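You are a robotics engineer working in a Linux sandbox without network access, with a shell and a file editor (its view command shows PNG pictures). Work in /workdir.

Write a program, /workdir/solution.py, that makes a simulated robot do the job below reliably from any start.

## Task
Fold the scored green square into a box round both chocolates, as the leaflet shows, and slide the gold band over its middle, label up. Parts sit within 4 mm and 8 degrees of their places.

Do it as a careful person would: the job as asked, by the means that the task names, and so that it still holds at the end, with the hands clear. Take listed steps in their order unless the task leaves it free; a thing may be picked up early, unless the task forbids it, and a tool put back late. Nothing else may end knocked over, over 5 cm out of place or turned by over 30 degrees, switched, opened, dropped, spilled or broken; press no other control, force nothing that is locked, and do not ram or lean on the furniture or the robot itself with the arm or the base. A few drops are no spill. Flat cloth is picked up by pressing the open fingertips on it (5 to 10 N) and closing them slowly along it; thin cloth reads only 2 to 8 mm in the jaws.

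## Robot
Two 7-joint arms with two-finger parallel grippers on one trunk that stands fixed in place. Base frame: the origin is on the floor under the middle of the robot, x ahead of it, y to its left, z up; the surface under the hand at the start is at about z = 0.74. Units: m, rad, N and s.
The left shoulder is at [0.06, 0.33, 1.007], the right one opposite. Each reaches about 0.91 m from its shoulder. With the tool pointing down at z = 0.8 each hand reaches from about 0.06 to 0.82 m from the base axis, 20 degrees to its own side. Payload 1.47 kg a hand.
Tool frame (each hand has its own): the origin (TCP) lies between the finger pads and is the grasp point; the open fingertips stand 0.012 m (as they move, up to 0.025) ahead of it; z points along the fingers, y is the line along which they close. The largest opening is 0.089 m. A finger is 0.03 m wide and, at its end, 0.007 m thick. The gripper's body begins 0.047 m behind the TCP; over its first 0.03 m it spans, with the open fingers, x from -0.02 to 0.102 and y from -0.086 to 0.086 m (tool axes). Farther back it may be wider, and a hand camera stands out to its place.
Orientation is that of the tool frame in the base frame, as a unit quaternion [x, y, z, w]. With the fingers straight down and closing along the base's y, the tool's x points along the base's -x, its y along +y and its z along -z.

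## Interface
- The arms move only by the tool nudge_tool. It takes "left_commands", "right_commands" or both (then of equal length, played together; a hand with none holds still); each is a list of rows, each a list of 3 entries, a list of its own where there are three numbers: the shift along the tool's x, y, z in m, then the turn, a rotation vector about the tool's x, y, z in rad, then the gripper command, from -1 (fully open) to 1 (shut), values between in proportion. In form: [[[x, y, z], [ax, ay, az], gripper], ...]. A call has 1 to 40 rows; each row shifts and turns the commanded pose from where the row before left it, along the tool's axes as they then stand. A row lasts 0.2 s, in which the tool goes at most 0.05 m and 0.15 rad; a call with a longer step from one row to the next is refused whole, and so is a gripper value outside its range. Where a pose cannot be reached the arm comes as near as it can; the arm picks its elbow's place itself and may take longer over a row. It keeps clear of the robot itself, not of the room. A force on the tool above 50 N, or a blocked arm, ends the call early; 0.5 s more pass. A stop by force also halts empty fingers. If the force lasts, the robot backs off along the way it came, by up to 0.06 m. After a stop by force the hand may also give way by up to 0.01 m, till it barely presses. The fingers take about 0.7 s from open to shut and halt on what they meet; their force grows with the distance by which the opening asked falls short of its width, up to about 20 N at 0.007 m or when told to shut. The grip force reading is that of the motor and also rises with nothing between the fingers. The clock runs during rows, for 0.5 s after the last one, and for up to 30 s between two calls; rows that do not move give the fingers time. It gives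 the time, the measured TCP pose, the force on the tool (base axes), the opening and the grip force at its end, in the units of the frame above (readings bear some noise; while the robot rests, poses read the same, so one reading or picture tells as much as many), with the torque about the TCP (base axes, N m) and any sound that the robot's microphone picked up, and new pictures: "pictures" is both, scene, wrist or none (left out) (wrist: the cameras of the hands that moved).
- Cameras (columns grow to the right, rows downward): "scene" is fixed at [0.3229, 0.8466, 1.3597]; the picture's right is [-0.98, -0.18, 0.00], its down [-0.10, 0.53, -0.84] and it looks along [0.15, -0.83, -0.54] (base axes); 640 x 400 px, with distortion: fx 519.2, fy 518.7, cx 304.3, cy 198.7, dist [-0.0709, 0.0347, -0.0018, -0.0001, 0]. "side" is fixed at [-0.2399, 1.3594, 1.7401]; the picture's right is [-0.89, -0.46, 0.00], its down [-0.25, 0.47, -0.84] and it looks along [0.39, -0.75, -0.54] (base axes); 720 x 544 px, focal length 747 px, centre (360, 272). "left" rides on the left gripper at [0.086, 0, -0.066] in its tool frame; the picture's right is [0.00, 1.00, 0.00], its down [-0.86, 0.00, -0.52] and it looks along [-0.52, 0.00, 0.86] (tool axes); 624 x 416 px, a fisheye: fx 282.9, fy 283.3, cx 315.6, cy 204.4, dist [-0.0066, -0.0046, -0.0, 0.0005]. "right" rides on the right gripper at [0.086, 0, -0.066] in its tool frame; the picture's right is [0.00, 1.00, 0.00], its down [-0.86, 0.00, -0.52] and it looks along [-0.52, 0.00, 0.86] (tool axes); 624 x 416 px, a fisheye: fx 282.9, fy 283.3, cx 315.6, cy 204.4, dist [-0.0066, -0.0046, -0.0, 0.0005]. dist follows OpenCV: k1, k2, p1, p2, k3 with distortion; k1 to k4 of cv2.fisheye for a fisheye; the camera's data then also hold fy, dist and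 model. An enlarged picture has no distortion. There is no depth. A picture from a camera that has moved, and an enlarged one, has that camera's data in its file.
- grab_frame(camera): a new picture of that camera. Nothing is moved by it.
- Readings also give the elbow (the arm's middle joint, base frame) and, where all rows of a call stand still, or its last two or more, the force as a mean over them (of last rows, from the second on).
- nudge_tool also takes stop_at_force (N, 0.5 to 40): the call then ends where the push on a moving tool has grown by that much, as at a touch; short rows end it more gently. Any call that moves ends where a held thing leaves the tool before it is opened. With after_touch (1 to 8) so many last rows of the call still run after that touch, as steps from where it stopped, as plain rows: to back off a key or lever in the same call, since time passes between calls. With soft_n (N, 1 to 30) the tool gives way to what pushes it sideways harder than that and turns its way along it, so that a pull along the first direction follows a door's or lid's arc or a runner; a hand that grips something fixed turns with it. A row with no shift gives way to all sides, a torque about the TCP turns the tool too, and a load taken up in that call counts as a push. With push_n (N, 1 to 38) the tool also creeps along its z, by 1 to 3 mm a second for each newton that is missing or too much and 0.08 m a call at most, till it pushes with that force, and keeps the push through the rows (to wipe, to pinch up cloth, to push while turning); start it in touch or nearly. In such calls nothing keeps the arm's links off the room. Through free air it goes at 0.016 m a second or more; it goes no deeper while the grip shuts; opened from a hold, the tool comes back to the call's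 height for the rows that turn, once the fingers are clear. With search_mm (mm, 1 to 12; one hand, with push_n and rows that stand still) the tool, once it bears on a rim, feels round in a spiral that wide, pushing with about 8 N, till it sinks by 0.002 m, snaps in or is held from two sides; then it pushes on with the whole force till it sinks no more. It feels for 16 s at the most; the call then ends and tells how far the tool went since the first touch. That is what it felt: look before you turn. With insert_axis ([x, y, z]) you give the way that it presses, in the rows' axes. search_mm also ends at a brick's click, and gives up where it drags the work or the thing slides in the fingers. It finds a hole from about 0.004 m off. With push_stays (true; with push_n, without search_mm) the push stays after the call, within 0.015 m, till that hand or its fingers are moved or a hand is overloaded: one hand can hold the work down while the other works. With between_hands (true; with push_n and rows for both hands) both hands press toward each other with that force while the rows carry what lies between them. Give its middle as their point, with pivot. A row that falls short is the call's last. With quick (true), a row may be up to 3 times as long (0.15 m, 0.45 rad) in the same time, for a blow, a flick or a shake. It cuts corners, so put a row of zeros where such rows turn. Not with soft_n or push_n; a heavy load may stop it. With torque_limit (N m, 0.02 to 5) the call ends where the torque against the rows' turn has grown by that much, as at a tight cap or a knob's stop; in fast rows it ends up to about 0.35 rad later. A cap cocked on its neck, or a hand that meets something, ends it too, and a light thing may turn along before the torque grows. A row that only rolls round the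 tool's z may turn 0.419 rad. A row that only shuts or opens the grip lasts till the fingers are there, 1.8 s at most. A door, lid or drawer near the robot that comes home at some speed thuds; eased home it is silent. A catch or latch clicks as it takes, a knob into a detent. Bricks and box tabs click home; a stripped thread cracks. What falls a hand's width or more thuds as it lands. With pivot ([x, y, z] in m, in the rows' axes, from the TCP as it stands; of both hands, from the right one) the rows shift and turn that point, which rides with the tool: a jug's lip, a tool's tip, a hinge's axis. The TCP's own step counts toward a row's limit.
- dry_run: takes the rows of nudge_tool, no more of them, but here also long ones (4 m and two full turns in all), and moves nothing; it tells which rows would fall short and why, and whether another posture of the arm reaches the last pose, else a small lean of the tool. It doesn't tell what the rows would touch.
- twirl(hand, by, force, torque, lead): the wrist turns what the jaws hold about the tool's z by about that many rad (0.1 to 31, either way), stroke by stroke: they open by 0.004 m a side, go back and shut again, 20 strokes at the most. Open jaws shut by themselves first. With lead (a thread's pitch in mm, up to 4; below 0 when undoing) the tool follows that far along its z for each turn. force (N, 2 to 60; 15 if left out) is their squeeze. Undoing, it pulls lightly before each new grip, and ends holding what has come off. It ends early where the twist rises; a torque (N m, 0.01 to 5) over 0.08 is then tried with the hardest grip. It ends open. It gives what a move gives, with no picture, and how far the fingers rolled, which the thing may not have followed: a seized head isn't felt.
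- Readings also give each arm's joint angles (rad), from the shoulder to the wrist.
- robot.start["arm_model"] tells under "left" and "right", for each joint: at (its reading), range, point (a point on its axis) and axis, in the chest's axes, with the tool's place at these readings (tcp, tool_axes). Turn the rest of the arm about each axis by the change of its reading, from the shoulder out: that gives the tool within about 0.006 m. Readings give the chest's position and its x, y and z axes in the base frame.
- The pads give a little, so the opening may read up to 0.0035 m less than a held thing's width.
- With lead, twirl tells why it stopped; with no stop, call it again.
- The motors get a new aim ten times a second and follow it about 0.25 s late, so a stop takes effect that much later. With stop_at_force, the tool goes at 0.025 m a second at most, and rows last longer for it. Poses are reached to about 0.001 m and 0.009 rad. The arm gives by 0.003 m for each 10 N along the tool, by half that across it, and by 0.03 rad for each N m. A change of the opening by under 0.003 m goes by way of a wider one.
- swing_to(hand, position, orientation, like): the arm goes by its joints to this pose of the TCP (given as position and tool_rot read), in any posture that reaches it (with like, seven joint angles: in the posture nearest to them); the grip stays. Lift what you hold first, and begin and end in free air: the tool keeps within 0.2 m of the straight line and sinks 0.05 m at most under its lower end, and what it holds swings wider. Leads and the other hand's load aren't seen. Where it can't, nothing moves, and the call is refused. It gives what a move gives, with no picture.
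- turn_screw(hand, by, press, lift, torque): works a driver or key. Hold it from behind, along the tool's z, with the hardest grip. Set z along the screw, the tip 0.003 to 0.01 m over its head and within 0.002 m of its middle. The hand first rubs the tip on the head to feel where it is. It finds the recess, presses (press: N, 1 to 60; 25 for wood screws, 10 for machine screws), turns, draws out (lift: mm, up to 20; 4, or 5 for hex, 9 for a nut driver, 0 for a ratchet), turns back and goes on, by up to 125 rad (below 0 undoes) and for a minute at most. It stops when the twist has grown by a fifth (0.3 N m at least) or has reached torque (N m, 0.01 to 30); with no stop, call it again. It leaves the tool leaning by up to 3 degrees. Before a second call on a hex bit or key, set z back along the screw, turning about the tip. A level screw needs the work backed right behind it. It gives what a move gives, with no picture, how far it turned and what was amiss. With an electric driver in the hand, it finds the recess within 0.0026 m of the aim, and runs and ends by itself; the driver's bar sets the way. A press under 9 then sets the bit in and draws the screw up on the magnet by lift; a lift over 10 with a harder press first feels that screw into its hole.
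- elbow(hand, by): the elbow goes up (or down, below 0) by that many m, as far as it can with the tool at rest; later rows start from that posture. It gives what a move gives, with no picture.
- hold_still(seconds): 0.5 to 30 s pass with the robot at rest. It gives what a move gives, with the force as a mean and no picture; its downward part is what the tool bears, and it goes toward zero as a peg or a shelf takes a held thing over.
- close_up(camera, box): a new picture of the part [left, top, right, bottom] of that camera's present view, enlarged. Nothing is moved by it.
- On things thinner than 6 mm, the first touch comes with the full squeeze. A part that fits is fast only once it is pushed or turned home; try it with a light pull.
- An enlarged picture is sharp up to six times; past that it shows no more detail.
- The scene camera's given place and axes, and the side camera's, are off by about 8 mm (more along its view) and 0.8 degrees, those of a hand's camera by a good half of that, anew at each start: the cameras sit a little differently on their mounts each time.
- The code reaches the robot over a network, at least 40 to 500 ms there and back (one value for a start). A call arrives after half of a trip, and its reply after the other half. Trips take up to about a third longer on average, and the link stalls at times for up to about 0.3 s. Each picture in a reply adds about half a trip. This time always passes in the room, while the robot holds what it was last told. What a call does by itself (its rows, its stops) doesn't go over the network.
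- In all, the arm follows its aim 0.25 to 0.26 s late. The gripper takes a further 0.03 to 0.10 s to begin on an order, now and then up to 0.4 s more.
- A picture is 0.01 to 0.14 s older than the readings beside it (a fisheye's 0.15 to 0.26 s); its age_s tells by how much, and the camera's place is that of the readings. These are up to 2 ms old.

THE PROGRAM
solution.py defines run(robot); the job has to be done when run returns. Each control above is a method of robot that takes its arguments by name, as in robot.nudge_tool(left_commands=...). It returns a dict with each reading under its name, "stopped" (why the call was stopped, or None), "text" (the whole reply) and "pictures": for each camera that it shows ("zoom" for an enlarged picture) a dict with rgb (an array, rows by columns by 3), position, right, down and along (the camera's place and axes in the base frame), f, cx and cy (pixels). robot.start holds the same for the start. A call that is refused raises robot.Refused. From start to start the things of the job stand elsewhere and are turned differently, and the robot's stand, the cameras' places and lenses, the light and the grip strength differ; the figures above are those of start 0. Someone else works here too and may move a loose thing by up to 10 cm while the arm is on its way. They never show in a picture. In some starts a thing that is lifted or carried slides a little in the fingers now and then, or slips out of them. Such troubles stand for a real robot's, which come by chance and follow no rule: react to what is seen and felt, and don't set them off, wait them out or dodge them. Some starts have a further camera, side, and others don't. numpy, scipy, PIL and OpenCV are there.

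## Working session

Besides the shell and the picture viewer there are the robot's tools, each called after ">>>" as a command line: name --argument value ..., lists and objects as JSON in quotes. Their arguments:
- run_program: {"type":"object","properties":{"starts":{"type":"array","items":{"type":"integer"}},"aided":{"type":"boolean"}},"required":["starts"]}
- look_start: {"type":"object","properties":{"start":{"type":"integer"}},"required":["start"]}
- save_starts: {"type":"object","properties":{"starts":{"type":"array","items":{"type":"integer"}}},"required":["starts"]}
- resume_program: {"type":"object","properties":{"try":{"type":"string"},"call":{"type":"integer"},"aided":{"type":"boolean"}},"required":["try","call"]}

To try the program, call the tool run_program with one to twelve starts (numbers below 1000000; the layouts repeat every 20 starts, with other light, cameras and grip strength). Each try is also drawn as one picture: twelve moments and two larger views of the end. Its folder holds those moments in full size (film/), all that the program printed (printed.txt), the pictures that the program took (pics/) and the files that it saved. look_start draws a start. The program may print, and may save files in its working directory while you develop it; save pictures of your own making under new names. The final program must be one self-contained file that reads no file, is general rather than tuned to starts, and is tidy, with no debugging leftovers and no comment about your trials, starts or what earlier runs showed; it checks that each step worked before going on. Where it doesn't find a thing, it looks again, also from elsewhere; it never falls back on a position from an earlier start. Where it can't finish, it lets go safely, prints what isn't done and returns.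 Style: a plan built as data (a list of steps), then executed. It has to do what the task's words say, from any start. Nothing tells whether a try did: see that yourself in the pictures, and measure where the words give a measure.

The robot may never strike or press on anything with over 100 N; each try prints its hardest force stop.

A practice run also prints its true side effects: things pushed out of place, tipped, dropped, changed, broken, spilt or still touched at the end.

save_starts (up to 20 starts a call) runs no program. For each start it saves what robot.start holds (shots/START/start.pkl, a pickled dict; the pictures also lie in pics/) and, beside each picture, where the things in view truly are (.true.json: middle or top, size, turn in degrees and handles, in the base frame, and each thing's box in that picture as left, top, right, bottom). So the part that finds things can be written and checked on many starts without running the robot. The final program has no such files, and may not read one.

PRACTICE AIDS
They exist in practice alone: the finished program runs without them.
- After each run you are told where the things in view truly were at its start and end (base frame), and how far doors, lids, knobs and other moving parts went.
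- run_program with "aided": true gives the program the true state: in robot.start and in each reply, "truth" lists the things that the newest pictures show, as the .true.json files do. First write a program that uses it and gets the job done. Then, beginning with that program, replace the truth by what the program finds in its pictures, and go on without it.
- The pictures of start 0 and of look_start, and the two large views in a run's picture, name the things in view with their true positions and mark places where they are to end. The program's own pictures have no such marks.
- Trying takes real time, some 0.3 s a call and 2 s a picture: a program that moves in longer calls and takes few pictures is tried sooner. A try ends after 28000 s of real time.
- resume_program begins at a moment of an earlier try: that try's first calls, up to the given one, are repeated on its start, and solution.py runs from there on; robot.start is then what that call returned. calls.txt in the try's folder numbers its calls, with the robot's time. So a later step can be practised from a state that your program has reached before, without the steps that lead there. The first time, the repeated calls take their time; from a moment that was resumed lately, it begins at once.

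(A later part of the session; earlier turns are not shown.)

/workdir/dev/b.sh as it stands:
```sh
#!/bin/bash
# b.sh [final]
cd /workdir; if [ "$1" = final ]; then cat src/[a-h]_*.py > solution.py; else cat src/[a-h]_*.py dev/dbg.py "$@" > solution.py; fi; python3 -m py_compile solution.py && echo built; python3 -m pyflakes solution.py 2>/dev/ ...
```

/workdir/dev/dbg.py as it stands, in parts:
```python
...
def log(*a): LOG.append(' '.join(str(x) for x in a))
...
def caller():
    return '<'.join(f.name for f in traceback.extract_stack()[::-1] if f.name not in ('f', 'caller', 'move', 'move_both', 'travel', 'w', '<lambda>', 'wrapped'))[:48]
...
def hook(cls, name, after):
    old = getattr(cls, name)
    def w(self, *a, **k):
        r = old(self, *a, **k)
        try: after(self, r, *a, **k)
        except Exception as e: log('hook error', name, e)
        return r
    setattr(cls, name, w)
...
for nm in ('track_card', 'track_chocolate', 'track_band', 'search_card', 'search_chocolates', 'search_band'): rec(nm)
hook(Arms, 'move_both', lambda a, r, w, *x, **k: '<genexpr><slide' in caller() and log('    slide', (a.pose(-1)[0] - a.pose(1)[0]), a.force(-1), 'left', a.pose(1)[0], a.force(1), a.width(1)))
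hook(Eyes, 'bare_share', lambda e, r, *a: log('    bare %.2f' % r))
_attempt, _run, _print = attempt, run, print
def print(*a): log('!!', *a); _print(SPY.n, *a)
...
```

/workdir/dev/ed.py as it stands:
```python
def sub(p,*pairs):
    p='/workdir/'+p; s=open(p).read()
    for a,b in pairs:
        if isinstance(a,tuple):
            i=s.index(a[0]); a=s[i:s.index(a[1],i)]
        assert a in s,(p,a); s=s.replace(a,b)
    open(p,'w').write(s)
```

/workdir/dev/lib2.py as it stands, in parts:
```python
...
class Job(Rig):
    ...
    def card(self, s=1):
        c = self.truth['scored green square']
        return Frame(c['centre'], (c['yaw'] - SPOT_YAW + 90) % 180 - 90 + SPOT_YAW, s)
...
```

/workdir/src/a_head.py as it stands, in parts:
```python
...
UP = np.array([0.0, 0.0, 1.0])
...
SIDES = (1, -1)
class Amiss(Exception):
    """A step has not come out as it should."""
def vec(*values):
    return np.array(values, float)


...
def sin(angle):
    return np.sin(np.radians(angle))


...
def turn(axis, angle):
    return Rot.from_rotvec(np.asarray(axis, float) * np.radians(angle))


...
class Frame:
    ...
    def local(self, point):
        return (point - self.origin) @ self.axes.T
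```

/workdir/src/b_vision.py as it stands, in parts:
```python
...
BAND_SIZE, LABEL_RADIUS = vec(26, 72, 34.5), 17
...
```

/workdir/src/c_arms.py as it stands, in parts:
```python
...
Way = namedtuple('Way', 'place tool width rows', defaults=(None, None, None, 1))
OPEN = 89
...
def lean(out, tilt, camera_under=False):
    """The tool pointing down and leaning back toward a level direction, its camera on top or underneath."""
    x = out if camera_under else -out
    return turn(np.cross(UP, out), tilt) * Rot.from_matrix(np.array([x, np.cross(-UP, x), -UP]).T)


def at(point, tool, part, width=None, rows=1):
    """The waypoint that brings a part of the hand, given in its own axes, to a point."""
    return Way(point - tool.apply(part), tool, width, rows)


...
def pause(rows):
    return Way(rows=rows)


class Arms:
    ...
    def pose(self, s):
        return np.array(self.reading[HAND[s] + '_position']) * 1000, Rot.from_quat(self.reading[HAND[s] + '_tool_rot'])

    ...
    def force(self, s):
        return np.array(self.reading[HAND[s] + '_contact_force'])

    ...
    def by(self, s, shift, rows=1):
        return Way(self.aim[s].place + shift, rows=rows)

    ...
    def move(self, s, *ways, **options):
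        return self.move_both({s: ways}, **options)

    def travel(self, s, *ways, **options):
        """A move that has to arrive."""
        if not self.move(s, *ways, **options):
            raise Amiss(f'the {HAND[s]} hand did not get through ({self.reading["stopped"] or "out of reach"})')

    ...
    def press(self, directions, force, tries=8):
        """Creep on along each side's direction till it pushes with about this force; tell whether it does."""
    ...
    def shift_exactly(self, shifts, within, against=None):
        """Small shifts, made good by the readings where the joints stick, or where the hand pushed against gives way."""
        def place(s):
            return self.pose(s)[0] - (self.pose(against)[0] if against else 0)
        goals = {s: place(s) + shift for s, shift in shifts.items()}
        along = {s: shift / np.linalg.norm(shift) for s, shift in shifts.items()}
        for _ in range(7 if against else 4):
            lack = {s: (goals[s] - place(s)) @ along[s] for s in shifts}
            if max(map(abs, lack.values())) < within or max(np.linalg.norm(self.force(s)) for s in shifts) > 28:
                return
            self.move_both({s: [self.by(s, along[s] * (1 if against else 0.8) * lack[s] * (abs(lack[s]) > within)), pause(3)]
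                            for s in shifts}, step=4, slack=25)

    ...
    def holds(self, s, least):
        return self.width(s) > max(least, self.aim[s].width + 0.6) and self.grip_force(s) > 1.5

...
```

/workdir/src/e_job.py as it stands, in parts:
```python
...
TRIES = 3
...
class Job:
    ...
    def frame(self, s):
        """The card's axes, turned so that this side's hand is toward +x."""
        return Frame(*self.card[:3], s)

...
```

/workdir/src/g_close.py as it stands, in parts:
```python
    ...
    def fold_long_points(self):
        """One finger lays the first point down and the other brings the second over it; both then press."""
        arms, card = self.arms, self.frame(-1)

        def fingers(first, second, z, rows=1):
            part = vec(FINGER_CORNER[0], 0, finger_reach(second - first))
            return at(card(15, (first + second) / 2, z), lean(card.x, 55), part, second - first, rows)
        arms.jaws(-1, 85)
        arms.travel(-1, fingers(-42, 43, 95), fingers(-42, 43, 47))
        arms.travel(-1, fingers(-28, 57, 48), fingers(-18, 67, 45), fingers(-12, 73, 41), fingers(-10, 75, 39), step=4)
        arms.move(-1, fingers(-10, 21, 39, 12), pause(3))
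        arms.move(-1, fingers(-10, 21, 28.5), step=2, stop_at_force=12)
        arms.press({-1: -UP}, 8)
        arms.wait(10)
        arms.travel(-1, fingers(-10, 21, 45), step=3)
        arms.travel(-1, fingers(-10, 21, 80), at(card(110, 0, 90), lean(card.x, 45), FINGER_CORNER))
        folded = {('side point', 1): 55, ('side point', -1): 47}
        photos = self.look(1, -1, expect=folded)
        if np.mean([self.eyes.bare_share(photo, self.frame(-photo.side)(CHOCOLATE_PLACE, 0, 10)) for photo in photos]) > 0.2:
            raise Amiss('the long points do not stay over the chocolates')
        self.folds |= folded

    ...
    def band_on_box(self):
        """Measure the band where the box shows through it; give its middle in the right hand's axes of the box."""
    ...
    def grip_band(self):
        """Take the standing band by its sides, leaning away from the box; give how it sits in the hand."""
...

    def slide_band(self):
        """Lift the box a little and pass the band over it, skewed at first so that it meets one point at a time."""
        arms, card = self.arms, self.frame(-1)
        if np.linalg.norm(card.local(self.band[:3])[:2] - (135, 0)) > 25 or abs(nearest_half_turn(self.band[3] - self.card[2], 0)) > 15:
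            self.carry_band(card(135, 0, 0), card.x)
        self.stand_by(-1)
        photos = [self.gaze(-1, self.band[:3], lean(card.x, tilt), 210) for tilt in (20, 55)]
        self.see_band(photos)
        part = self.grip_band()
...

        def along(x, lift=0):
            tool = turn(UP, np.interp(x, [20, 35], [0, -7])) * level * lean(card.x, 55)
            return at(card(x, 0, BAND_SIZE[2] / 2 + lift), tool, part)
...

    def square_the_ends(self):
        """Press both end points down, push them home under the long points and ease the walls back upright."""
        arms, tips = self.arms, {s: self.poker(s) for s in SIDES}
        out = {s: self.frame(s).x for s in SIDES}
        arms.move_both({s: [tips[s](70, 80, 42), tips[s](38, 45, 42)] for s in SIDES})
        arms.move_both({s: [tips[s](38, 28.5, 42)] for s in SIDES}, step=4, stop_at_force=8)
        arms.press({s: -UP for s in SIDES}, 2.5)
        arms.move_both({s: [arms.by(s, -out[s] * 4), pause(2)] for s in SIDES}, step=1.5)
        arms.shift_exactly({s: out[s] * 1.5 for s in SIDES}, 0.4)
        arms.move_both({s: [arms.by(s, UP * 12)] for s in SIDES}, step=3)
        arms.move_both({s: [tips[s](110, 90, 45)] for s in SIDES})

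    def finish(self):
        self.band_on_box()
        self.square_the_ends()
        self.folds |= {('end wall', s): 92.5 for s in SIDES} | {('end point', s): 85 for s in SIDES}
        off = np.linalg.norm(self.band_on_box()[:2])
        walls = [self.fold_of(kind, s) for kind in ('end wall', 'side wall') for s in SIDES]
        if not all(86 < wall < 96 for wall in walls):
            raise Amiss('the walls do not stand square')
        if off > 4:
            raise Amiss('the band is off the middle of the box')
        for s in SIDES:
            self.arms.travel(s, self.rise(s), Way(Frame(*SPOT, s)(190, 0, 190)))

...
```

```bash
cd /workdir; python3 - <<'E'
import sys; sys.path.insert(0,'dev')
from ed import sub
sub('src/g_close.py',
(("    def slide_band(self):","        arms, card = self.arms, self.frame(-1)\n        if np.linalg.norm(card.local(self.band"),'''    def present_band(self):
        """Stand the band before the box's end, in the fingers; give a maker of waypoints along the box."""
'''),
(("        def along(x, lift=0):","    def square_the_ends"),'''        def along(x, lift=0, aside=0, swivel=0):
            skew = np.interp(x, [20, 35], [0, -7])
            y = aside + np.interp(x, [32, 58], [0, 13]) * sin(skew)
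            return at(card(x, y, floor + lift), turn(UP, skew + swivel) * level * lean(card.x, 55), part)
        floor = BAND_SIZE[2] / 2
        arms.travel(-1, along(70, 8), along(68, 2), step=10)
        arms.press({-1: -UP}, 2)
        floor += arms.aim[-1].place[2] - along(68).place[2]
        return along

    def push_band(self, *ways):
        """Move the band along the box; give the force against it."""
        self.arms.move(-1, *ways, pause(2), step=3, slack=30)
        return self.arms.force(-1) @ self.frame(-1).x

    def slide_band(self):
        """Lift the box a little and pass the band over it, skewed at first so that it meets one point at a time."""
        arms, along = self.arms, self.present_band()
        resting_height = arms.pose(1)[0][2] - self.card[3]

        def lift_box(height):
            arms.shift_exactly({1: UP * (resting_height + height - arms.pose(1)[0][2])}, 0.3)
            self.card[3] = height

        def enter(height, aside):
            self.push_band(along(68, 0, aside))
            lift_box(height)
            return self.push_band(along(53, 0, aside)) < 4.5

        def advance(x):
            return (self.push_band(along(x, 2)) < 11
                    or self.push_band(along(x, 3.5, swivel=3), along(x, 2, swivel=-3), along(x, 2)) < 20)
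        entered = any(enter(*way) for way in ((3.2, 0), (4.5, 0), (3.2, 1.5), (3.2, -1.5), (2, 0)))
        lift_box(2.5)
        if not entered or not all(map(advance, (44, 35, 28, 20, 10, 0))):
            self.push_band(along(42, 2), along(56)) if entered else None
            self.push_band(along(135))
            lift_box(0)
            raise Amiss('the band catches on the box')
        self.push_band(along(0))
        lift_box(0.8)
        self.folds |= {(name, s): angle for name, angle in (('side point', 85), ('end point', 83)) for s in SIDES}
        self.band = vec(*self.frame(-1)(0, 0, BAND_SIZE[2] / 2), self.card[2], 0, 0)

    def release_band(self):
        """Ease the push off, so that neither hand springs forward, and let go."""
        arms, out = self.arms, self.frame(-1).x
        for _ in range(5):
            push = self.push_band()
            if abs(push) < 1.5:
                break
            self.push_band(arms.by(-1, out * np.clip(push, -8, 8)))
        arms.move(-1, Way(width=OPEN, rows=4))
        arms.move(-1, arms.by(-1, out * 80 + UP * 70), step=15)

    def centre_band(self):
        """Bring the band to the middle of the box, with a new grip if it has slid, and see that it stays there."""
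        arms = self.arms
        off = self.band_on_box() * (1, 1, 0)
        if arms.holds(-1, 67) and np.linalg.norm(off) > 7:
            self.release_band()
            off = self.band_on_box() * (1, 1, 0)
        if not arms.holds(-1, 67):
            self.grip_band()
        for _ in range(TRIES):
            if np.linalg.norm(off) < 1.2:
                break
            shift = -off @ self.frame(-1).axes
            arms.shift_exactly({-1: shift}, 0.5, against=1)
            self.band[:3] += shift
            off = self.band_on_box() * (1, 1, 0)
        self.release_band()
        if np.linalg.norm(self.band_on_box()[:2]) > 2.8:
            raise Amiss('the band does not stay on the middle of the box')

'''),
("""            self.push_band(along(42, 2), along(56)) if entered else None
            self.push_band(along(135))
""","""            self.push_band(*[along(42, 2), along(56)] * entered, along(135))
"""),
("arms.press({s: -UP for s in SIDES}, 2.5)","arms.press({s: -UP for s in SIDES}, 3)"),
("out[s] * 1.5 for s in SIDES}, 0.4)","out[s] * 1.9 for s in SIDES}, 0.4)"),
("86 < wall < 96 for","86 < wall < 95.5 for"))
sub('src/c_arms.py',("for s in shifts) > 28:","for s in shifts) > 18:"),
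("along = {s: shift / np.linalg.norm(shift) for","along = {s: shift / max(np.linalg.norm(shift), 1e-9) for"))
sub('dev/dbg.py',(("hook(Arms, 'move_both', lambda a, r, w, *x, **k: '<genexpr><slide'","hook(Eyes, 'bare_share'"),"hook(Job, 'push_band', lambda j, r, *w: log('    slide', caller()[5:].split('<')[0], j.frame(-1).local(j.arms.pose(-1)[0] - j.arms.pose(1)[0] + j.frame(-1).origin), '%.1f' % r, j.arms.force(-1), 'left', j.arms.pose(1)[0], j.arms.force(1)))\n"))
E
cat > dev/sl.py <<'E'
import sys,re,glob
for d in sorted(glob.glob(f'/workdir/runs/{sys.argv[1]}_*')):
    L=open(d+'/log.txt').read().split('\n')
    print(d.split('_')[-1],*[m[1] for l in L if (m:=re.search(r'    slide .*?\] ([-0-9.]+) \[',l))],'|',*[m[1] for l in L if (m:=re.search(r'band on box \[ *([-0-9.]+)',l))])
    for l in L:
        if re.search(r'SHORT|hook error|Error|stop \d',l) and 'set_down' not in l: print(l[:130])
E
dev/b.sh; python3 dev/sl.py 037 | cut -c1-150
```

```text
built
start26 | 1.8 -0.2 -1.8 -1.2 -1.6
start27 | 0.2 -1. -0.1 0.
    stop 82 bring_card<attempt<attempt<run<run<<module><_run stopped in row 5 (left hand): the force on the tool changed by as muc
    stop 91 bring_card<attempt<attempt<run<run<<module><_run stopped in row 5 (left hand): the force on the tool changed by as muc
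start30 | 4.1 -0.3 -1.6 -0.8 -0.6 -0.8 -1.
    stop 112 bring_card<attempt<attempt<run<run<<module><_run stopped in row 5 (left hand): the force on the tool changed by as mu
start31 | 18. 0.1 -1.9 -0.8 -0.8
    stop 106 bring_card<attempt<attempt<run<run<<module><_run stopped in row 5 (left hand): the force on the tool changed by as mu
start33 | 12.7 8.9 7.3 7.3 5.3 7.1 7.7 6.8 4.3 5.1 7.6 8.3 4. 5. 6.1 7.7 4.4
    SHORT 539 centre_band<attempt<attempt<run<run<<module><_ru [(array([422.7, 334.9, 758.6]), [0.899, 1.021, 0.133, 1.33, 1.48, 0
    SHORT 540 centre_band<attempt<attempt<run<run<<module><_ru [(array([432.3, 267.4, 837.7]), [0.806, 0.703, 0.115, 1.653, 1.504,
    SHORT 571 centre_band<attempt<attempt<run<run<<module><_ru [(array([424.1, 331.9, 759. ]), [0.888, 1.021, 0.126, 1.328, 1.45, 
    SHORT 572 centre_band<attempt<attempt<run<run<<module><_ru [(array([433.7, 263.4, 837. ]), [0.798, 0.705, 0.106, 1.651, 1.475,
    SHORT 605 centre_band<attempt<attempt<run<run<<module><_ru [(array([422.7, 333.1, 758.9]), [0.902, 1.03, 0.093, 1.312, 1.454, 
    SHORT 606 centre_band<attempt<attempt<run<run<<module><_ru [(array([432. , 266.1, 837.1]), [0.799, 0.716, 0.098, 1.635, 1.45, 
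    stop 641 centre_band<attempt<attempt<run<run<<module><_ru stopped in row 2 (left hand): the force on the tool passed its limit
    SHORT 648 unclamp<let_go<run<run<<module><_run_code<_run_m [(array([414.4, 357.6, 775.1]), [-0.433, 0.307, -0.089, 2.445, 1.03
start40 | 0.7 -0.2 -0.1 -0.3
start42 | 3.1 -0.4 -0.2 -1.9 -1. -1.1
    stop 100 bring_card<attempt<attempt<run<run<<module><_run stopped in row 5 (left hand): the force on the tool changed by as mu
start45 | 3. -1.1 0.5 -0.6 -0. 0.8 0.7 0.4
    stop 106 bring_card<attempt<attempt<run<run<<module><_run stopped in row 5 (left hand): the force on the tool changed by as mu
    SHORT 411 press<fold_long_points<attempt<attempt<run<run<< [(array([432. , 285.2, 794.1]), [0.749, 0.866, 0.19, 1.518, 1.408, 
```

>>> run_program --starts '[33,24,28,32,35,36,37,38]' --aided true

```text
start 33: the program ran to its end; ended at 1002 s after 518 calls; force stops 0; side effects: none; picture: runs/038_start33/film.png
truly, at the start (base frame, m): scored green square middle [0.463, 0.179, 0.741], turned 149.0 degrees; gold paper band middle [0.353, -0.153, 0.764], turned -105.0 degrees; round chocolate middle [0.315, -0.039, 0.755], turned -152.0 degrees; round chocolate middle [0.277, 0.148, 0.749], turned 179.0 degrees; scored green square front point middle [0.5, 0.242, 0.751], turned to 16.0 degrees (shut 86.0, open 0.0); scored green square right front tab middle [0.435, 0.241, 0.746], turned to 22.0 degrees (shut 90.0, open 0.0); scored green square right point middle [0.393, 0.221, 0.749], turned to 16.0 degrees (shut 90.0, open 0.0); scored green square front wall middle [0.486, 0.219, 0.743], turned to 9.0 degrees (shut 90.0, open 0.0); scored green square right wall middle [0.413, 0.209, 0.743], turned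 to 8.9 degrees (shut 90.0, open 0.0); scored green square right back tab middle [0.396, 0.175, 0.746], turned to 22.0 degrees (shut 90.0, open 0.0); scored green square left front tab middle [0.53, 0.184, 0.746], turned to 22.0 degrees (shut 90.0, open 0.0); scored green square back wall middle [0.439, 0.14, 0.743], turned to 9.0 degrees (shut 90.0, open 0.0); scored green square left wall middle [0.513, 0.15, 0.743], turned to 8.9 degrees (shut 90.0, open 0.0); scored green square back point middle [0.425, 0.117, 0.751], turned to 16.0 degrees (shut 90.0, open 0.0); scored green square left point middle [0.533, 0.138, 0.749], turned to 16.0 degrees (shut 90.0, open 0.0); scored green square left back tab middle [0.491, 0.118, 0.746], turned to 22.0 degrees (shut 90.0, open 0.0)
truly, at the end (base frame, m): scored green square middle [0.419, 0.309, 0.742], turned 105.0 degrees; gold paper band middle [0.418, 0.31, 0.758], turned -75.0 degrees; round chocolate middle [0.423, 0.287, 0.751], turned -142.0 degrees; round chocolate middle [0.414, 0.327, 0.751], turned -155.0 degrees; scored green square right point middle [0.41, 0.341, 0.768], turned to 86.4 degrees (shut 90.0, open 0.0); scored green square right wall middle [0.407, 0.352, 0.755], turned to 91.3 degrees (shut 90.0, open 0.0); scored green square left point middle [0.428, 0.276, 0.768], turned to 88.5 degrees (shut 90.0, open 0.0); scored green square left wall middle [0.431, 0.265, 0.755], turned to 89.2 degrees (shut 90.0, open 0.0); scored green square right front tab middle [0.439, 0.352, 0.752], turned to 89.6 degrees (shut 90.0, open 0.0); scored green square left back tab middle [0.399, 0.266, 0.753], turned to 89.9 degrees (shut 90.0, open 0.0); scored green square right back tab middle [0.38,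 0.336, 0.752], turned to 89.7 degrees (shut 90.0, open 0.0); scored green square left front tab middle [0.458, 0.282, 0.753], turned to 89.7 degrees (shut 90.0, open 0.0); scored green square front point middle [0.435, 0.313, 0.771], turned to 82.9 degrees (shut 86.0, open 0.0); scored green square back point middle [0.403, 0.305, 0.77], turned to 87.5 degrees (shut 90.0, open 0.0); scored green square front wall middle [0.449, 0.317, 0.755], turned to 91.0 degrees (shut 90.0, open 0.0); scored green square back wall middle [0.388, 0.301, 0.755], turned to 91.0 degrees (shut 90.0, open 0.0)
truly, parts that move: scored green square front point turns from 86 (shut) to 0 (open) degrees: 16 at the start, 13.7 to 87.6 on the way, 82.9 at the end; scored green square right front tab turns from 90 (shut) to 0 (open) degrees: 22 at the start, 22 to 134.6 on the way, 89.6 at the end; scored green square right point turns from 90 (shut) to 0 (open) degrees: 16 at the start, 16 to 110.2 on the way, 86.4 at the end; scored green square front wall turns from 90 (shut) to 0 (open) degrees: 9 at the start, 1.9 to 124 on the way, 91 at the end; scored green square right wall turns from 90 (shut) to 0 (open) degrees: 8.9 at the start, 0.1 to 96.1 on the way, 91.3 at the end; scored green square right back tab turns from 90 (shut) to 0 (open) degrees: 22 at the start, 22 to 144.4 on the way, 89.7 at the end; scored green square left front tab turns from 90 (shut) to 0 (open) degrees: 22 at the start, 22 to 134.4 on the way, 89.7 at the end; scored green square back wall turns from 90 (shut) to 0 (open) degrees: 9 at the start, 1.8 to 134 on the way, 91 at the end
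518 The box is folded round both chocolates, with the band on its middle.

start 24: the program ran to its end; ended at 935 s after 547 calls; force stops 0; side effects: none; picture: runs/038_start24/film.png
truly, at the start (base frame, m): scored green square middle [0.31, 0.282, 0.741], turned 45.0 degrees; gold paper band middle [0.389, 0.07, 0.762], turned -9.0 degrees; round chocolate middle [0.346, 0.169, 0.749], turned -162.0 degrees; round chocolate middle [0.505, -0.127, 0.752], turned 39.0 degrees; swap trimmings board middle [0.402, -0.045, 0.743], turned -97.0 degrees; scored green square right point middle [0.367, 0.34, 0.749], turned to 16.0 degrees (shut 90.0, open 0.0); scored green square front point middle [0.362, 0.231, 0.751], turned to 16.0 degrees (shut 86.0, open 0.0); scored green square right front tab middle [0.376, 0.294, 0.746], turned to 22.0 degrees (shut 90.0, open 0.0); scored green square right wall middle [0.351, 0.323, 0.743], turned to 8.9 degrees (shut 90.0, open 0.0); scored green square right back tab middle [0.321, 0.349, 0.746], turned to 22.0 degrees (shut 90.0, open 0.0); swap box leaflet middle [0.714, 0.226, 0.873], turned -93.0 degrees; scored green square left front tab middle [0.298, 0.216, 0.746], turned to 22.0 degrees (shut 90.0, open 0.0); scored green square front wall middle [0.342, 0.25, 0.743], turned to 9.0 degrees (shut 90.0, open 0.0); scored green square back point middle [0.258, 0.333, 0.751], turned to 16.0 degrees (shut 90.0, open 0.0); scored green square left point middle [0.253, 0.224, 0.749], turned to 16.0 degrees (shut 90.0, open 0.0); scored green square back wall middle [0.277, 0.314, 0.743], turned to 9.0 degrees (shut 90.0, open 0.0)
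truly, at the end (base frame, m): scored green square middle [0.419, 0.313, 0.742], turned 103.0 degrees; gold paper band middle [0.418, 0.314, 0.758], turned 102.0 degrees; round chocolate middle [0.413, 0.331, 0.751], turned -150.0 degrees; round chocolate middle [0.422, 0.291, 0.751], turned 62.0 degrees; scored green square right point middle [0.412, 0.344, 0.768], turned to 84.4 degrees (shut 90.0, open 0.0); scored green square right wall middle [0.409, 0.356, 0.755], turned to 93.2 degrees (shut 90.0, open 0.0); scored green square left point middle [0.426, 0.281, 0.768], turned to 86.7 degrees (shut 90.0, open 0.0); scored green square right front tab middle [0.441, 0.354, 0.752], turned to 89.8 degrees (shut 90.0, open 0.0); scored green square left wall middle [0.429, 0.269, 0.755], turned to 91.0 degrees (shut 90.0, open 0.0); scored green square right back tab middle [0.381, 0.341, 0.752], turned to 89.6 degrees (shut 90.0, open 0.0); scored green square left back tab middle [0.397, 0.271, 0.752], turned to 89.6 degrees (shut 90.0, open 0.0); scored green square front point middle [0.435, 0.317, 0.771], turned to 82.9 degrees (shut 86.0, open 0.0); scored green square back point middle [0.403, 0.309, 0.77], turned to 87.5 degrees (shut 90.0, open 0.0); scored green square left front tab middle [0.457, 0.285, 0.752], turned to 89.8 degrees (shut 90.0, open 0.0); swap trimmings board middle [0.402, -0.045, 0.743], turned -97.0 degrees; scored green square front wall middle [0.45, 0.32, 0.755], turned to 91.0 degrees (shut 90.0, open 0.0)
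truly, parts that move: scored green square right point turns from 90 (shut) to 0 (open) degrees: 16 at the start, 16 to 109.8 on the way, 84.4 at the end; scored green square front point turns from 86 (shut) to 0 (open) degrees: 16 at the start, -9.8 to 88.8 on the way, 82.9 at the end; scored green square right front tab turns from 90 (shut) to 0 (open) degrees: 22 at the start, 22 to 146 on the way, 89.8 at the end; scored green square right wall turns from 90 (shut) to 0 (open) degrees: 8.9 at the start, 4.8 to 96.1 on the way, 93.2 at the end; scored green square right back tab turns from 90 (shut) to 0 (open) degrees: 22 at the start, 22 to 134.4 on the way, 89.6 at the end; scored green square left front tab turns from 90 (shut) to 0 (open) degrees: 22 at the start, 22 to 145.9 on the way, 89.8 at the end; scored green square front wall turns from 90 (shut) to 0 (open) degrees: 9 at the start, 1.5 to 134.6 on the way, 91 at the end; scored green square back point turns from 90 (shut) to 0 (open) degrees: 16 at the start, 5.6 to 92.7 on the way, 87.5 at the end
547 The box is folded round both chocolates, with the band on its middle.

start 28: the program ran to its end; ended at 879 s after 513 calls; force stops 0; side effects: none; picture: runs/038_start28/film.png
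truly, at the start (base frame, m): scored green square middle [0.493, 0.22, 0.741], turned -122.0 degrees; gold paper band middle [0.605, 0.116, 0.761], turned -39.0 degrees; round chocolate middle [0.445, 0.052, 0.755], turned 18.0 degrees; round chocolate middle [0.596, 0.371, 0.749], turned 99.0 degrees; swap trimmings board middle [0.488, 0.026, 0.743], turned -105.0 degrees; scored green square right point middle [0.45, 0.151, 0.749], turned to 16.0 degrees (shut 90.0, open 0.0); scored green square right back tab middle [0.496, 0.153, 0.746], turned to 22.0 degrees (shut 90.0, open 0.0); scored green square right wall middle [0.462, 0.171, 0.743], turned to 8.9 degrees (shut 90.0, open 0.0); scored green square right front tab middle [0.431, 0.193, 0.746], turned to 22.0 degrees (shut 90.0, open 0.0); scored green square back point middle [0.555, 0.182, 0.751], turned to 16.0 degrees (shut 90.0, open 0.0); scored green square back wall middle [0.532, 0.196, 0.743], turned to 9.0 degrees (shut 90.0, open 0.0); scored green square front wall middle [0.454, 0.244, 0.743], turned to 9.0 degrees (shut 90.0, open 0.0); scored green square front point middle [0.431, 0.259, 0.751], turned to 16.0 degrees (shut 86.0, open 0.0); scored green square left back tab middle [0.555, 0.247, 0.746], turned to 22.0 degrees (shut 90.0, open 0.0); scored green square left front tab middle [0.489, 0.288, 0.746], turned to 22.0 degrees (shut 90.0, open 0.0); scored green square left wall middle [0.523, 0.269, 0.743], turned to 8.9 degrees (shut 90.0, open 0.0)
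truly, at the end (base frame, m): scored green square middle [0.418, 0.311, 0.742], turned -77.0 degrees; gold paper band middle [0.419, 0.311, 0.758], turned -78.0 degrees; round chocolate middle [0.421, 0.288, 0.751], turned 43.0 degrees; round chocolate middle [0.413, 0.328, 0.751], turned 56.0 degrees; swap trimmings board middle [0.488, 0.026, 0.743], turned -105.0 degrees; scored green square left point middle [0.411, 0.343, 0.768], turned to 86.4 degrees (shut 90.0, open 0.0); scored green square left wall middle [0.408, 0.354, 0.755], turned to 91.3 degrees (shut 90.0, open 0.0); scored green square right point middle [0.426, 0.278, 0.768], turned to 86.9 degrees (shut 90.0, open 0.0); scored green square right wall middle [0.429, 0.267, 0.755], turned to 90.8 degrees (shut 90.0, open 0.0); scored green square left back tab middle [0.44, 0.353, 0.752], turned to 89.9 degrees (shut 90.0, open 0.0); scored green square left front tab middle [0.381, 0.339, 0.752], turned to 89.8 degrees (shut 90.0, open 0.0); scored green square right front tab middle [0.397, 0.268, 0.752], turned to 89.9 degrees (shut 90.0, open 0.0); scored green square right back tab middle [0.456, 0.283, 0.752], turned to 89.9 degrees (shut 90.0, open 0.0); scored green square back point middle [0.435, 0.314, 0.771], turned to 82.9 degrees (shut 90.0, open 0.0); scored green square front point middle [0.402, 0.307, 0.77], turned to 87.4 degrees (shut 86.0, open 0.0); scored green square back wall middle [0.449, 0.318, 0.755], turned to 91.0 degrees (shut 90.0, open 0.0)
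truly, parts that move: scored green square right point turns from 90 (shut) to 0 (open) degrees: 16 at the start, 16 to 109 on the way, 86.9 at the end; scored green square right back tab turns from 90 (shut) to 0 (open) degrees: 22 at the start, 22 to 148 on the way, 89.9 at the end; scored green square right wall turns from 90 (shut) to 0 (open) degrees: 8.9 at the start, 5.7 to 96.3 on the way, 90.8 at the end; scored green square right front tab turns from 90 (shut) to 0 (open) degrees: 22 at the start, 22 to 144.2 on the way, 89.9 at the end; scored green square back point turns from 90 (shut) to 0 (open) degrees: 16 at the start, -13.6 to 88.1 on the way, 82.9 at the end; scored green square back wall turns from 90 (shut) to 0 (open) degrees: 9 at the start, 2.6 to 136.1 on the way, 91 at the end; scored green square front wall turns from 90 (shut) to 0 (open) degrees: 9 at the start, 2.9 to 133.9 on the way, 91 at the end; scored green square front point turns from 86 (shut) to 0 (open) degrees: 16 at the start, -2.8 to 91.2 on the way, 87.4 at the end
513 The box is folded round both chocolates, with the band on its middle.

start 32: the program ran to its end; ended at 946 s after 572 calls; force stops 0; side effects: none; picture: runs/038_start32/film.png
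truly, at the start (base frame, m): scored green square middle [0.469, 0.272, 0.741], turned 178.0 degrees; gold paper band middle [0.385, 0.052, 0.763], turned 134.0 degrees; round chocolate middle [0.397, -0.116, 0.755], turned -151.0 degrees; round chocolate middle [0.509, 0.139, 0.749], turned -58.0 degrees; scored green square front point middle [0.472, 0.344, 0.751], turned to 16.0 degrees (shut 86.0, open 0.0); scored green square front wall middle [0.471, 0.317, 0.743], turned to 9.0 degrees (shut 90.0, open 0.0); scored green square right front tab middle [0.415, 0.312, 0.746], turned to 22.0 degrees (shut 90.0, open 0.0); scored green square left front tab middle [0.526, 0.308, 0.746], turned to 22.0 degrees (shut 90.0, open 0.0); scored green square right point middle [0.388, 0.275, 0.749], turned to 16.0 degrees (shut 90.0, open 0.0); scored green square right wall middle [0.411, 0.274, 0.743], turned to 8.9 degrees (shut 90.0, open 0.0); scored green square left point middle [0.55, 0.269, 0.749], turned to 16.0 degrees (shut 90.0, open 0.0); scored green square left wall middle [0.527, 0.269, 0.743], turned to 8.9 degrees (shut 90.0, open 0.0); scored green square right back tab middle [0.412, 0.235, 0.746], turned to 22.0 degrees (shut 90.0, open 0.0); scored green square back wall middle [0.467, 0.226, 0.743], turned to 9.0 degrees (shut 90.0, open 0.0); scored green square left back tab middle [0.523, 0.231, 0.746], turned to 22.0 degrees (shut 90.0, open 0.0); scored green square back point middle [0.466, 0.199, 0.751], turned to 16.0 degrees (shut 90.0, open 0.0)
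truly, at the end (base frame, m): scored green square middle [0.418, 0.309, 0.742], turned 103.0 degrees; gold paper band middle [0.418, 0.309, 0.758], turned -78.0 degrees; round chocolate middle [0.422, 0.287, 0.751], turned -129.0 degrees; round chocolate middle [0.414, 0.328, 0.751], turned -75.0 degrees; scored green square right point middle [0.411, 0.341, 0.768], turned to 85.9 degrees (shut 90.0, open 0.0); scored green square right wall middle [0.408, 0.352, 0.755], turned to 91.8 degrees (shut 90.0, open 0.0); scored green square left point middle [0.425, 0.277, 0.768], turned to 86.0 degrees (shut 90.0, open 0.0); scored green square left wall middle [0.428, 0.265, 0.755], turned to 91.6 degrees (shut 90.0, open 0.0); scored green square right front tab middle [0.439, 0.35, 0.752], turned to 89.8 degrees (shut 90.0, open 0.0); scored green square right back tab middle [0.38, 0.337, 0.752], turned to 89.8 degrees (shut 90.0, open 0.0); scored green square left back tab middle [0.396, 0.267, 0.752], turned to 89.8 degrees (shut 90.0, open 0.0); scored green square left front tab middle [0.456, 0.281, 0.752], turned to 89.8 degrees (shut 90.0, open 0.0); scored green square front point middle [0.434, 0.312, 0.771], turned to 82.9 degrees (shut 86.0, open 0.0); scored green square back point middle [0.402, 0.305, 0.77], turned to 87.4 degrees (shut 90.0, open 0.0); swap trimmings board middle [0.425, -0.05, 0.743], turned -96.0 degrees; scored green square front wall middle [0.449, 0.316, 0.755], turned to 91.0 degrees (shut 90.0, open 0.0)
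truly, parts that move: scored green square front point turns from 86 (shut) to 0 (open) degrees: 16 at the start, -12.8 to 87.9 on the way, 82.9 at the end; scored green square front wall turns from 90 (shut) to 0 (open) degrees: 9 at the start, 1.1 to 134.9 on the way, 91 at the end; scored green square right front tab turns from 90 (shut) to 0 (open) degrees: 22 at the start, 22 to 146.2 on the way, 89.8 at the end; scored green square left front tab turns from 90 (shut) to 0 (open) degrees: 22 at the start, 22 to 146.3 on the way, 89.8 at the end; scored green square right point turns from 90 (shut) to 0 (open) degrees: 16 at the start, 16 to 109.4 on the way, 85.9 at the end; scored green square right wall turns from 90 (shut) to 0 (open) degrees: 8.9 at the start, 1 to 96.2 on the way, 91.8 at the end; scored green square left point turns from 90 (shut) to 0 (open) degrees: 16 at the start, 16 to 110.8 on the way, 86 at the end; scored green square left wall turns from 90 (shut) to 0 (open) degrees: 8.9 at the start, 2.8 to 96.3 on the way, 91.6 at the end
453 slide the band on: the band is no longer where it was seen, label up
572 The box is folded round both chocolates, with the band on its middle.

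start 35: the program ran to its end; ended at 911 s after 531 calls; force stops 0; side effects: none; picture: runs/038_start35/film.png
truly, at the start (base frame, m): scored green square middle [0.519, 0.09, 0.741], turned 100.0 degrees; gold paper band middle [0.389, -0.268, 0.762], turned -34.0 degrees; round chocolate middle [0.611, -0.074, 0.749], turned 80.0 degrees; round chocolate middle [0.422, -0.119, 0.755], turned 102.0 degrees; scored green square right back tab middle [0.471, 0.138, 0.746], turned to 22.0 degrees (shut 90.0, open 0.0); scored green square back point middle [0.447, 0.077, 0.751], turned to 16.0 degrees (shut 90.0, open 0.0); scored green square right point middle [0.505, 0.17, 0.749], turned to 16.0 degrees (shut 90.0, open 0.0); scored green square right wall middle [0.509, 0.147, 0.743], turned to 8.9 degrees (shut 90.0, open 0.0); scored green square back wall middle [0.474, 0.082, 0.743], turned to 9.0 degrees (shut 90.0, open 0.0); scored green square right front tab middle [0.547, 0.152, 0.746], turned to 22.0 degrees (shut 90.0, open 0.0); scored green square left back tab middle [0.491, 0.029, 0.746], turned to 22.0 degrees (shut 90.0, open 0.0); scored green square front wall middle [0.564, 0.099, 0.743], turned to 9.0 degrees (shut 90.0, open 0.0); scored green square front point middle [0.591, 0.103, 0.751], turned to 16.0 degrees (shut 86.0, open 0.0); scored green square left wall middle [0.53, 0.033, 0.743], turned to 8.9 degrees (shut 90.0, open 0.0); scored green square left point middle [0.534, 0.011, 0.749], turned to 16.0 degrees (shut 90.0, open 0.0); scored green square left front tab middle [0.567, 0.043, 0.746], turned to 22.0 degrees (shut 90.0, open 0.0)
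truly, at the end (base frame, m): scored green square middle [0.421, 0.301, 0.742], turned 105.0 degrees; gold paper band middle [0.421, 0.303, 0.758], turned -78.0 degrees; round chocolate middle [0.417, 0.321, 0.751], turned 40.0 degrees; round chocolate middle [0.427, 0.28, 0.751], turned 126.0 degrees; scored green square left point middle [0.43, 0.27, 0.768], turned to 86.3 degrees (shut 90.0, open 0.0); scored green square left wall middle [0.433, 0.258, 0.755], turned to 91.4 degrees (shut 90.0, open 0.0); scored green square right point middle [0.413, 0.334, 0.768], turned to 87.3 degrees (shut 90.0, open 0.0); scored green square left back tab middle [0.401, 0.259, 0.752], turned to 89.6 degrees (shut 90.0, open 0.0); scored green square right wall middle [0.41, 0.345, 0.755], turned to 90.5 degrees (shut 90.0, open 0.0); scored green square left front tab middle [0.46, 0.274, 0.752], turned to 89.6 degrees (shut 90.0, open 0.0); scored green square right front tab middle [0.441, 0.344, 0.753], turned to 89.7 degrees (shut 90.0, open 0.0); scored green square right back tab middle [0.383, 0.329, 0.753], turned to 89.6 degrees (shut 90.0, open 0.0); scored green square back point middle [0.405, 0.297, 0.77], turned to 87.5 degrees (shut 90.0, open 0.0); scored green square front point middle [0.437, 0.306, 0.771], turned to 82.9 degrees (shut 86.0, open 0.0); scored green square back wall middle [0.391, 0.293, 0.755], turned to 91.0 degrees (shut 90.0, open 0.0); scored green square front wall middle [0.452, 0.31, 0.755], turned to 91.0 degrees (shut 90.0, open 0.0)
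truly, parts that move: scored green square right back tab turns from 90 (shut) to 0 (open) degrees: 22 at the start, 22 to 134.2 on the way, 89.6 at the end; scored green square back point turns from 90 (shut) to 0 (open) degrees: 16 at the start, 6.9 to 91.8 on the way, 87.5 at the end; scored green square right point turns from 90 (shut) to 0 (open) degrees: 16 at the start, 16 to 112.8 on the way, 87.3 at the end; scored green square right wall turns from 90 (shut) to 0 (open) degrees: 8.9 at the start, 0 to 96.1 on the way, 90.5 at the end; scored green square back wall turns from 90 (shut) to 0 (open) degrees: 9 at the start, 4.1 to 125.7 on the way, 91 at the end; scored green square right front tab turns from 90 (shut) to 0 (open) degrees: 22 at the start, 22 to 138.9 on the way, 89.7 at the end; scored green square left back tab turns from 90 (shut) to 0 (open) degrees: 22 at the start, 22 to 134.4 on the way, 89.6 at the end; scored green square front wall turns from 90 (shut) to 0 (open) degrees: 9 at the start, 4.1 to 129.2 on the way, 91 at the end
531 The box is folded round both chocolates, with the band on its middle.

start 36: the program ran to its end; ended at 1075 s after 522 calls; force stops 0; side effects: none; picture: runs/038_start36/film.png
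truly, at the start (base frame, m): scored green square middle [0.475, 0.127, 0.741], turned -151.0 degrees; gold paper band middle [0.256, 0.077, 0.758], turned 168.0 degrees; round chocolate middle [0.368, 0.044, 0.749], turned -170.0 degrees; round chocolate middle [0.536, -0.163, 0.749], turned -140.0 degrees; swap trimmings board middle [0.396, -0.14, 0.743], turned -87.0 degrees; scored green square front point middle [0.439, 0.191, 0.751], turned to 16.0 degrees (shut 86.0, open 0.0); scored green square left front tab middle [0.505, 0.188, 0.746], turned to 22.0 degrees (shut 90.0, open 0.0); scored green square front wall middle [0.453, 0.167, 0.743], turned to 9.0 degrees (shut 90.0, open 0.0); scored green square left point middle [0.546, 0.167, 0.749], turned to 16.0 degrees (shut 90.0, open 0.0); scored green square left wall middle [0.526, 0.155, 0.743], turned to 8.9 degrees (shut 90.0, open 0.0); scored green square right front tab middle [0.408, 0.134, 0.746], turned to 22.0 degrees (shut 90.0, open 0.0); scored green square right back tab middle [0.446, 0.066, 0.746], turned to 22.0 degrees (shut 90.0, open 0.0); scored green square back point middle [0.511, 0.063, 0.751], turned to 16.0 degrees (shut 90.0, open 0.0); scored green square left back tab middle [0.542, 0.121, 0.746], turned to 22.0 degrees (shut 90.0, open 0.0); scored green square right wall middle [0.425, 0.099, 0.743], turned to 8.9 degrees (shut 90.0, open 0.0); scored green square right point middle [0.404, 0.087, 0.749], turned to 16.0 degrees (shut 90.0, open 0.0)
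truly, at the end (base frame, m): scored green square middle [0.419, 0.309, 0.742], turned -79.0 degrees; gold paper band middle [0.419, 0.31, 0.758], turned 100.0 degrees; round chocolate middle [0.416, 0.33, 0.751], turned -158.0 degrees; round chocolate middle [0.421, 0.286, 0.751], turned -117.0 degrees; scored green square left point middle [0.413, 0.341, 0.768], turned to 86.9 degrees (shut 90.0, open 0.0); scored green square left wall middle [0.41, 0.353, 0.755], turned to 90.8 degrees (shut 90.0, open 0.0); scored green square right point middle [0.425, 0.276, 0.768], turned to 87.9 degrees (shut 90.0, open 0.0); scored green square right wall middle [0.428, 0.265, 0.755], turned to 89.8 degrees (shut 90.0, open 0.0); scored green square left front tab middle [0.382, 0.338, 0.752], turned to 89.8 degrees (shut 90.0, open 0.0); scored green square left back tab middle [0.442, 0.35, 0.752], turned to 89.7 degrees (shut 90.0, open 0.0); scored green square right front tab middle [0.396, 0.267, 0.753], turned to 89.9 degrees (shut 90.0, open 0.0); scored green square right back tab middle [0.456, 0.279, 0.753], turned to 89.7 degrees (shut 90.0, open 0.0); scored green square back point middle [0.435, 0.312, 0.771], turned to 82.9 degrees (shut 90.0, open 0.0); scored green square front point middle [0.403, 0.306, 0.77], turned to 87.4 degrees (shut 86.0, open 0.0); scored green square front wall middle [0.388, 0.303, 0.755], turned to 91.0 degrees (shut 90.0, open 0.0); scored green square back wall middle [0.45, 0.315, 0.755], turned to 91.0 degrees (shut 90.0, open 0.0)
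truly, parts that move: scored green square front point turns from 86 (shut) to 0 (open) degrees: 16 at the start, -7.6 to 91.9 on the way, 87.4 at the end; scored green square left front tab turns from 90 (shut) to 0 (open) degrees: 22 at the start, 22 to 143.5 on the way, 89.8 at the end; scored green square front wall turns from 90 (shut) to 0 (open) degrees: 9 at the start, 0.2 to 133.4 on the way, 91 at the end; scored green square left point turns from 90 (shut) to 0 (open) degrees: 16 at the start, 16 to 111 on the way, 86.9 at the end; scored green square left wall turns from 90 (shut) to 0 (open) degrees: 8.9 at the start, 5 to 96.6 on the way, 90.8 at the end; scored green square right front tab turns from 90 (shut) to 0 (open) degrees: 22 at the start, 22 to 143.6 on the way, 89.9 at the end; scored green square right back tab turns from 90 (shut) to 0 (open) degrees: 22 at the start, 22 to 139.9 on the way, 89.7 at the end; scored green square back point turns from 90 (shut) to 0 (open) degrees: 16 at the start, -1.4 to 88.4 on the way, 82.9 at the end
522 The box is folded round both chocolates, with the band on its middle.

start 37: the program ran to its end; ended at 898 s after 535 calls; force stops 0; side effects: none; picture: runs/038_start37/film.png
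truly, at the start (base frame, m): scored green square middle [0.362, 0.199, 0.741], turned 77.0 degrees; gold paper band middle [0.472, -0.246, 0.758], turned 6.0 degrees; round chocolate middle [0.464, -0.087, 0.755], turned -8.0 degrees; round chocolate middle [0.337, -0.197, 0.753], turned 91.0 degrees; swap trimmings board middle [0.392, -0.089, 0.743], turned -77.0 degrees; scored green square front point middle [0.433, 0.183, 0.751], turned to 16.0 degrees (shut 86.0, open 0.0); scored green square front wall middle [0.406, 0.189, 0.743], turned to 9.0 degrees (shut 90.0, open 0.0); scored green square right front tab middle [0.412, 0.244, 0.746], turned to 22.0 degrees (shut 90.0, open 0.0); scored green square left front tab middle [0.387, 0.137, 0.746], turned to 22.0 degrees (shut 90.0, open 0.0); scored green square right point middle [0.38, 0.278, 0.749], turned to 16.0 degrees (shut 90.0, open 0.0); scored green square left point middle [0.343, 0.12, 0.749], turned to 16.0 degrees (shut 90.0, open 0.0); scored green square right wall middle [0.375, 0.256, 0.743], turned to 8.9 degrees (shut 90.0, open 0.0); scored green square left wall middle [0.349, 0.143, 0.743], turned to 8.9 degrees (shut 90.0, open 0.0); scored green square right back tab middle [0.337, 0.262, 0.746], turned to 22.0 degrees (shut 90.0, open 0.0); scored green square left back tab middle [0.312, 0.154, 0.746], turned to 22.0 degrees (shut 90.0, open 0.0); scored green square back wall middle [0.317, 0.21, 0.743], turned to 9.0 degrees (shut 90.0, open 0.0)
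truly, at the end (base frame, m): scored green square middle [0.425, 0.305, 0.742], turned 105.0 degrees; gold paper band middle [0.424, 0.305, 0.758], turned 103.0 degrees; round chocolate middle [0.417, 0.326, 0.751], turned -32.0 degrees; round chocolate middle [0.427, 0.284, 0.751], turned 98.0 degrees; scored green square left point middle [0.433, 0.274, 0.768], turned to 85.9 degrees (shut 90.0, open 0.0); scored green square left wall middle [0.436, 0.262, 0.755], turned to 91.8 degrees (shut 90.0, open 0.0); scored green square right point middle [0.416, 0.336, 0.768], turned to 83.5 degrees (shut 90.0, open 0.0); scored green square right wall middle [0.413, 0.348, 0.755], turned to 94.1 degrees (shut 90.0, open 0.0); scored green square left back tab middle [0.405, 0.263, 0.752], turned to 89.7 degrees (shut 90.0, open 0.0); scored green square right front tab middle [0.445, 0.348, 0.752], turned to 89.8 degrees (shut 90.0, open 0.0); scored green square left front tab middle [0.463, 0.279, 0.752], turned to 89.9 degrees (shut 90.0, open 0.0); scored green square right back tab middle [0.386, 0.332, 0.752], turned to 89.6 degrees (shut 90.0, open 0.0); scored green square back point middle [0.409, 0.301, 0.77], turned to 87.5 degrees (shut 90.0, open 0.0); scored green square front point middle [0.441, 0.31, 0.771], turned to 82.9 degrees (shut 86.0, open 0.0); scored green square back wall middle [0.394, 0.297, 0.755], turned to 91.0 degrees (shut 90.0, open 0.0); scored green square front wall middle [0.455, 0.314, 0.755], turned to 91.0 degrees (shut 90.0, open 0.0)
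truly, parts that move: scored green square front point turns from 86 (shut) to 0 (open) degrees: 16 at the start, -5.7 to 87.8 on the way, 82.9 at the end; scored green square front wall turns from 90 (shut) to 0 (open) degrees: 9 at the start, 1.1 to 133.9 on the way, 91 at the end; scored green square right front tab turns from 90 (shut) to 0 (open) degrees: 22 at the start, 22 to 144.9 on the way, 89.8 at the end; scored green square left front tab turns from 90 (shut) to 0 (open) degrees: 22 at the start, 22 to 145.1 on the way, 89.9 at the end; scored green square right point turns from 90 (shut) to 0 (open) degrees: 16 at the start, 16 to 112.4 on the way, 83.5 at the end; scored green square left point turns from 90 (shut) to 0 (open) degrees: 16 at the start, 16 to 108.3 on the way, 85.9 at the end; scored green square right wall turns from 90 (shut) to 0 (open) degrees: 8.9 at the start, 3.5 to 96.1 on the way, 94.1 at the end; scored green square left wall turns from 90 (shut) to 0 (open) degrees: 8.9 at the start, 3.3 to 96.4 on the way, 91.8 at the end
286 lay in the second chocolate: the chocolate moved while the hand came down
535 The box is folded round both chocolates, with the band on its middle.

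start 38: the program ran to its end; ended at 845 s after 520 calls; force stops 0; side effects: none; picture: runs/038_start38/film.png
truly, at the start (base frame, m): scored green square middle [0.4, 0.193, 0.741], turned 87.0 degrees; gold paper band middle [0.293, -0.147, 0.764], turned 123.0 degrees; round chocolate middle [0.322, 0.027, 0.749], turned -36.0 degrees; round chocolate middle [0.492, -0.108, 0.753], turned 76.0 degrees; swap trimmings board middle [0.387, -0.102, 0.743], turned -90.0 degrees; scored green square front point middle [0.473, 0.189, 0.751], turned to 16.0 degrees (shut 86.0, open 0.0); scored green square left front tab middle [0.435, 0.136, 0.746], turned to 22.0 degrees (shut 90.0, open 0.0); scored green square front wall middle [0.446, 0.191, 0.743], turned to 9.0 degrees (shut 90.0, open 0.0); scored green square left point middle [0.395, 0.112, 0.749], turned to 16.0 degrees (shut 90.0, open 0.0); scored green square left wall middle [0.397, 0.135, 0.743], turned to 8.9 degrees (shut 90.0, open 0.0); scored green square right front tab middle [0.442, 0.246, 0.746], turned to 22.0 degrees (shut 90.0, open 0.0); scored green square left back tab middle [0.358, 0.14, 0.746], turned to 22.0 degrees (shut 90.0, open 0.0); scored green square back point middle [0.327, 0.198, 0.751], turned to 16.0 degrees (shut 90.0, open 0.0); scored green square back wall middle [0.355, 0.196, 0.743], turned to 9.0 degrees (shut 90.0, open 0.0); scored green square right point middle [0.405, 0.274, 0.749], turned to 16.0 degrees (shut 90.0, open 0.0); scored green square right wall middle [0.404, 0.251, 0.743], turned to 8.9 degrees (shut 90.0, open 0.0)
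truly, at the end (base frame, m): scored green square middle [0.422, 0.307, 0.742], turned 102.0 degrees; gold paper band middle [0.423, 0.308, 0.758], turned 101.0 degrees; round chocolate middle [0.417, 0.326, 0.751], turned -22.0 degrees; round chocolate middle [0.425, 0.284, 0.751], turned 97.0 degrees; scored green square right point middle [0.416, 0.338, 0.768], turned to 85.5 degrees (shut 90.0, open 0.0); scored green square left point middle [0.429, 0.274, 0.768], turned to 86.3 degrees (shut 90.0, open 0.0); scored green square right wall middle [0.413, 0.35, 0.755], turned to 92.1 degrees (shut 90.0, open 0.0); scored green square left wall middle [0.432, 0.263, 0.755], turned to 91.4 degrees (shut 90.0, open 0.0); scored green square left back tab middle [0.4, 0.265, 0.752], turned to 89.9 degrees (shut 90.0, open 0.0); scored green square right front tab middle [0.445, 0.348, 0.752], turned to 89.9 degrees (shut 90.0, open 0.0); scored green square right back tab middle [0.385, 0.335, 0.752], turned to 89.9 degrees (shut 90.0, open 0.0); scored green square left front tab middle [0.46, 0.278, 0.752], turned to 89.8 degrees (shut 90.0, open 0.0); scored green square front point middle [0.439, 0.31, 0.771], turned to 82.9 degrees (shut 86.0, open 0.0); scored green square back point middle [0.406, 0.303, 0.77], turned to 87.4 degrees (shut 90.0, open 0.0); scored green square back wall middle [0.391, 0.3, 0.755], turned to 91.0 degrees (shut 90.0, open 0.0); scored green square front wall middle [0.453, 0.313, 0.755], turned to 91.0 degrees (shut 90.0, open 0.0)
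truly, parts that move: scored green square front point turns from 86 (shut) to 0 (open) degrees: 16 at the start, -11 to 88.1 on the way, 82.9 at the end; scored green square left front tab turns from 90 (shut) to 0 (open) degrees: 22 at the start, 22 to 146.8 on the way, 89.8 at the end; scored green square front wall turns from 90 (shut) to 0 (open) degrees: 9 at the start, 1.2 to 135.4 on the way, 91 at the end; scored green square left point turns from 90 (shut) to 0 (open) degrees: 16 at the start, 16 to 110 on the way, 86.3 at the end; scored green square left wall turns from 90 (shut) to 0 (open) degrees: 8.9 at the start, 3 to 96.3 on the way, 91.4 at the end; scored green square right front tab turns from 90 (shut) to 0 (open) degrees: 22 at the start, 22 to 146.9 on the way, 89.9 at the end; scored green square left back tab turns from 90 (shut) to 0 (open) degrees: 22 at the start, 22 to 145.3 on the way, 89.9 at the end; scored green square back point turns from 90 (shut) to 0 (open) degrees: 16 at the start, -11.6 to 91.2 on the way, 87.4 at the end
520 The box is folded round both chocolates, with the band on its middle.
```

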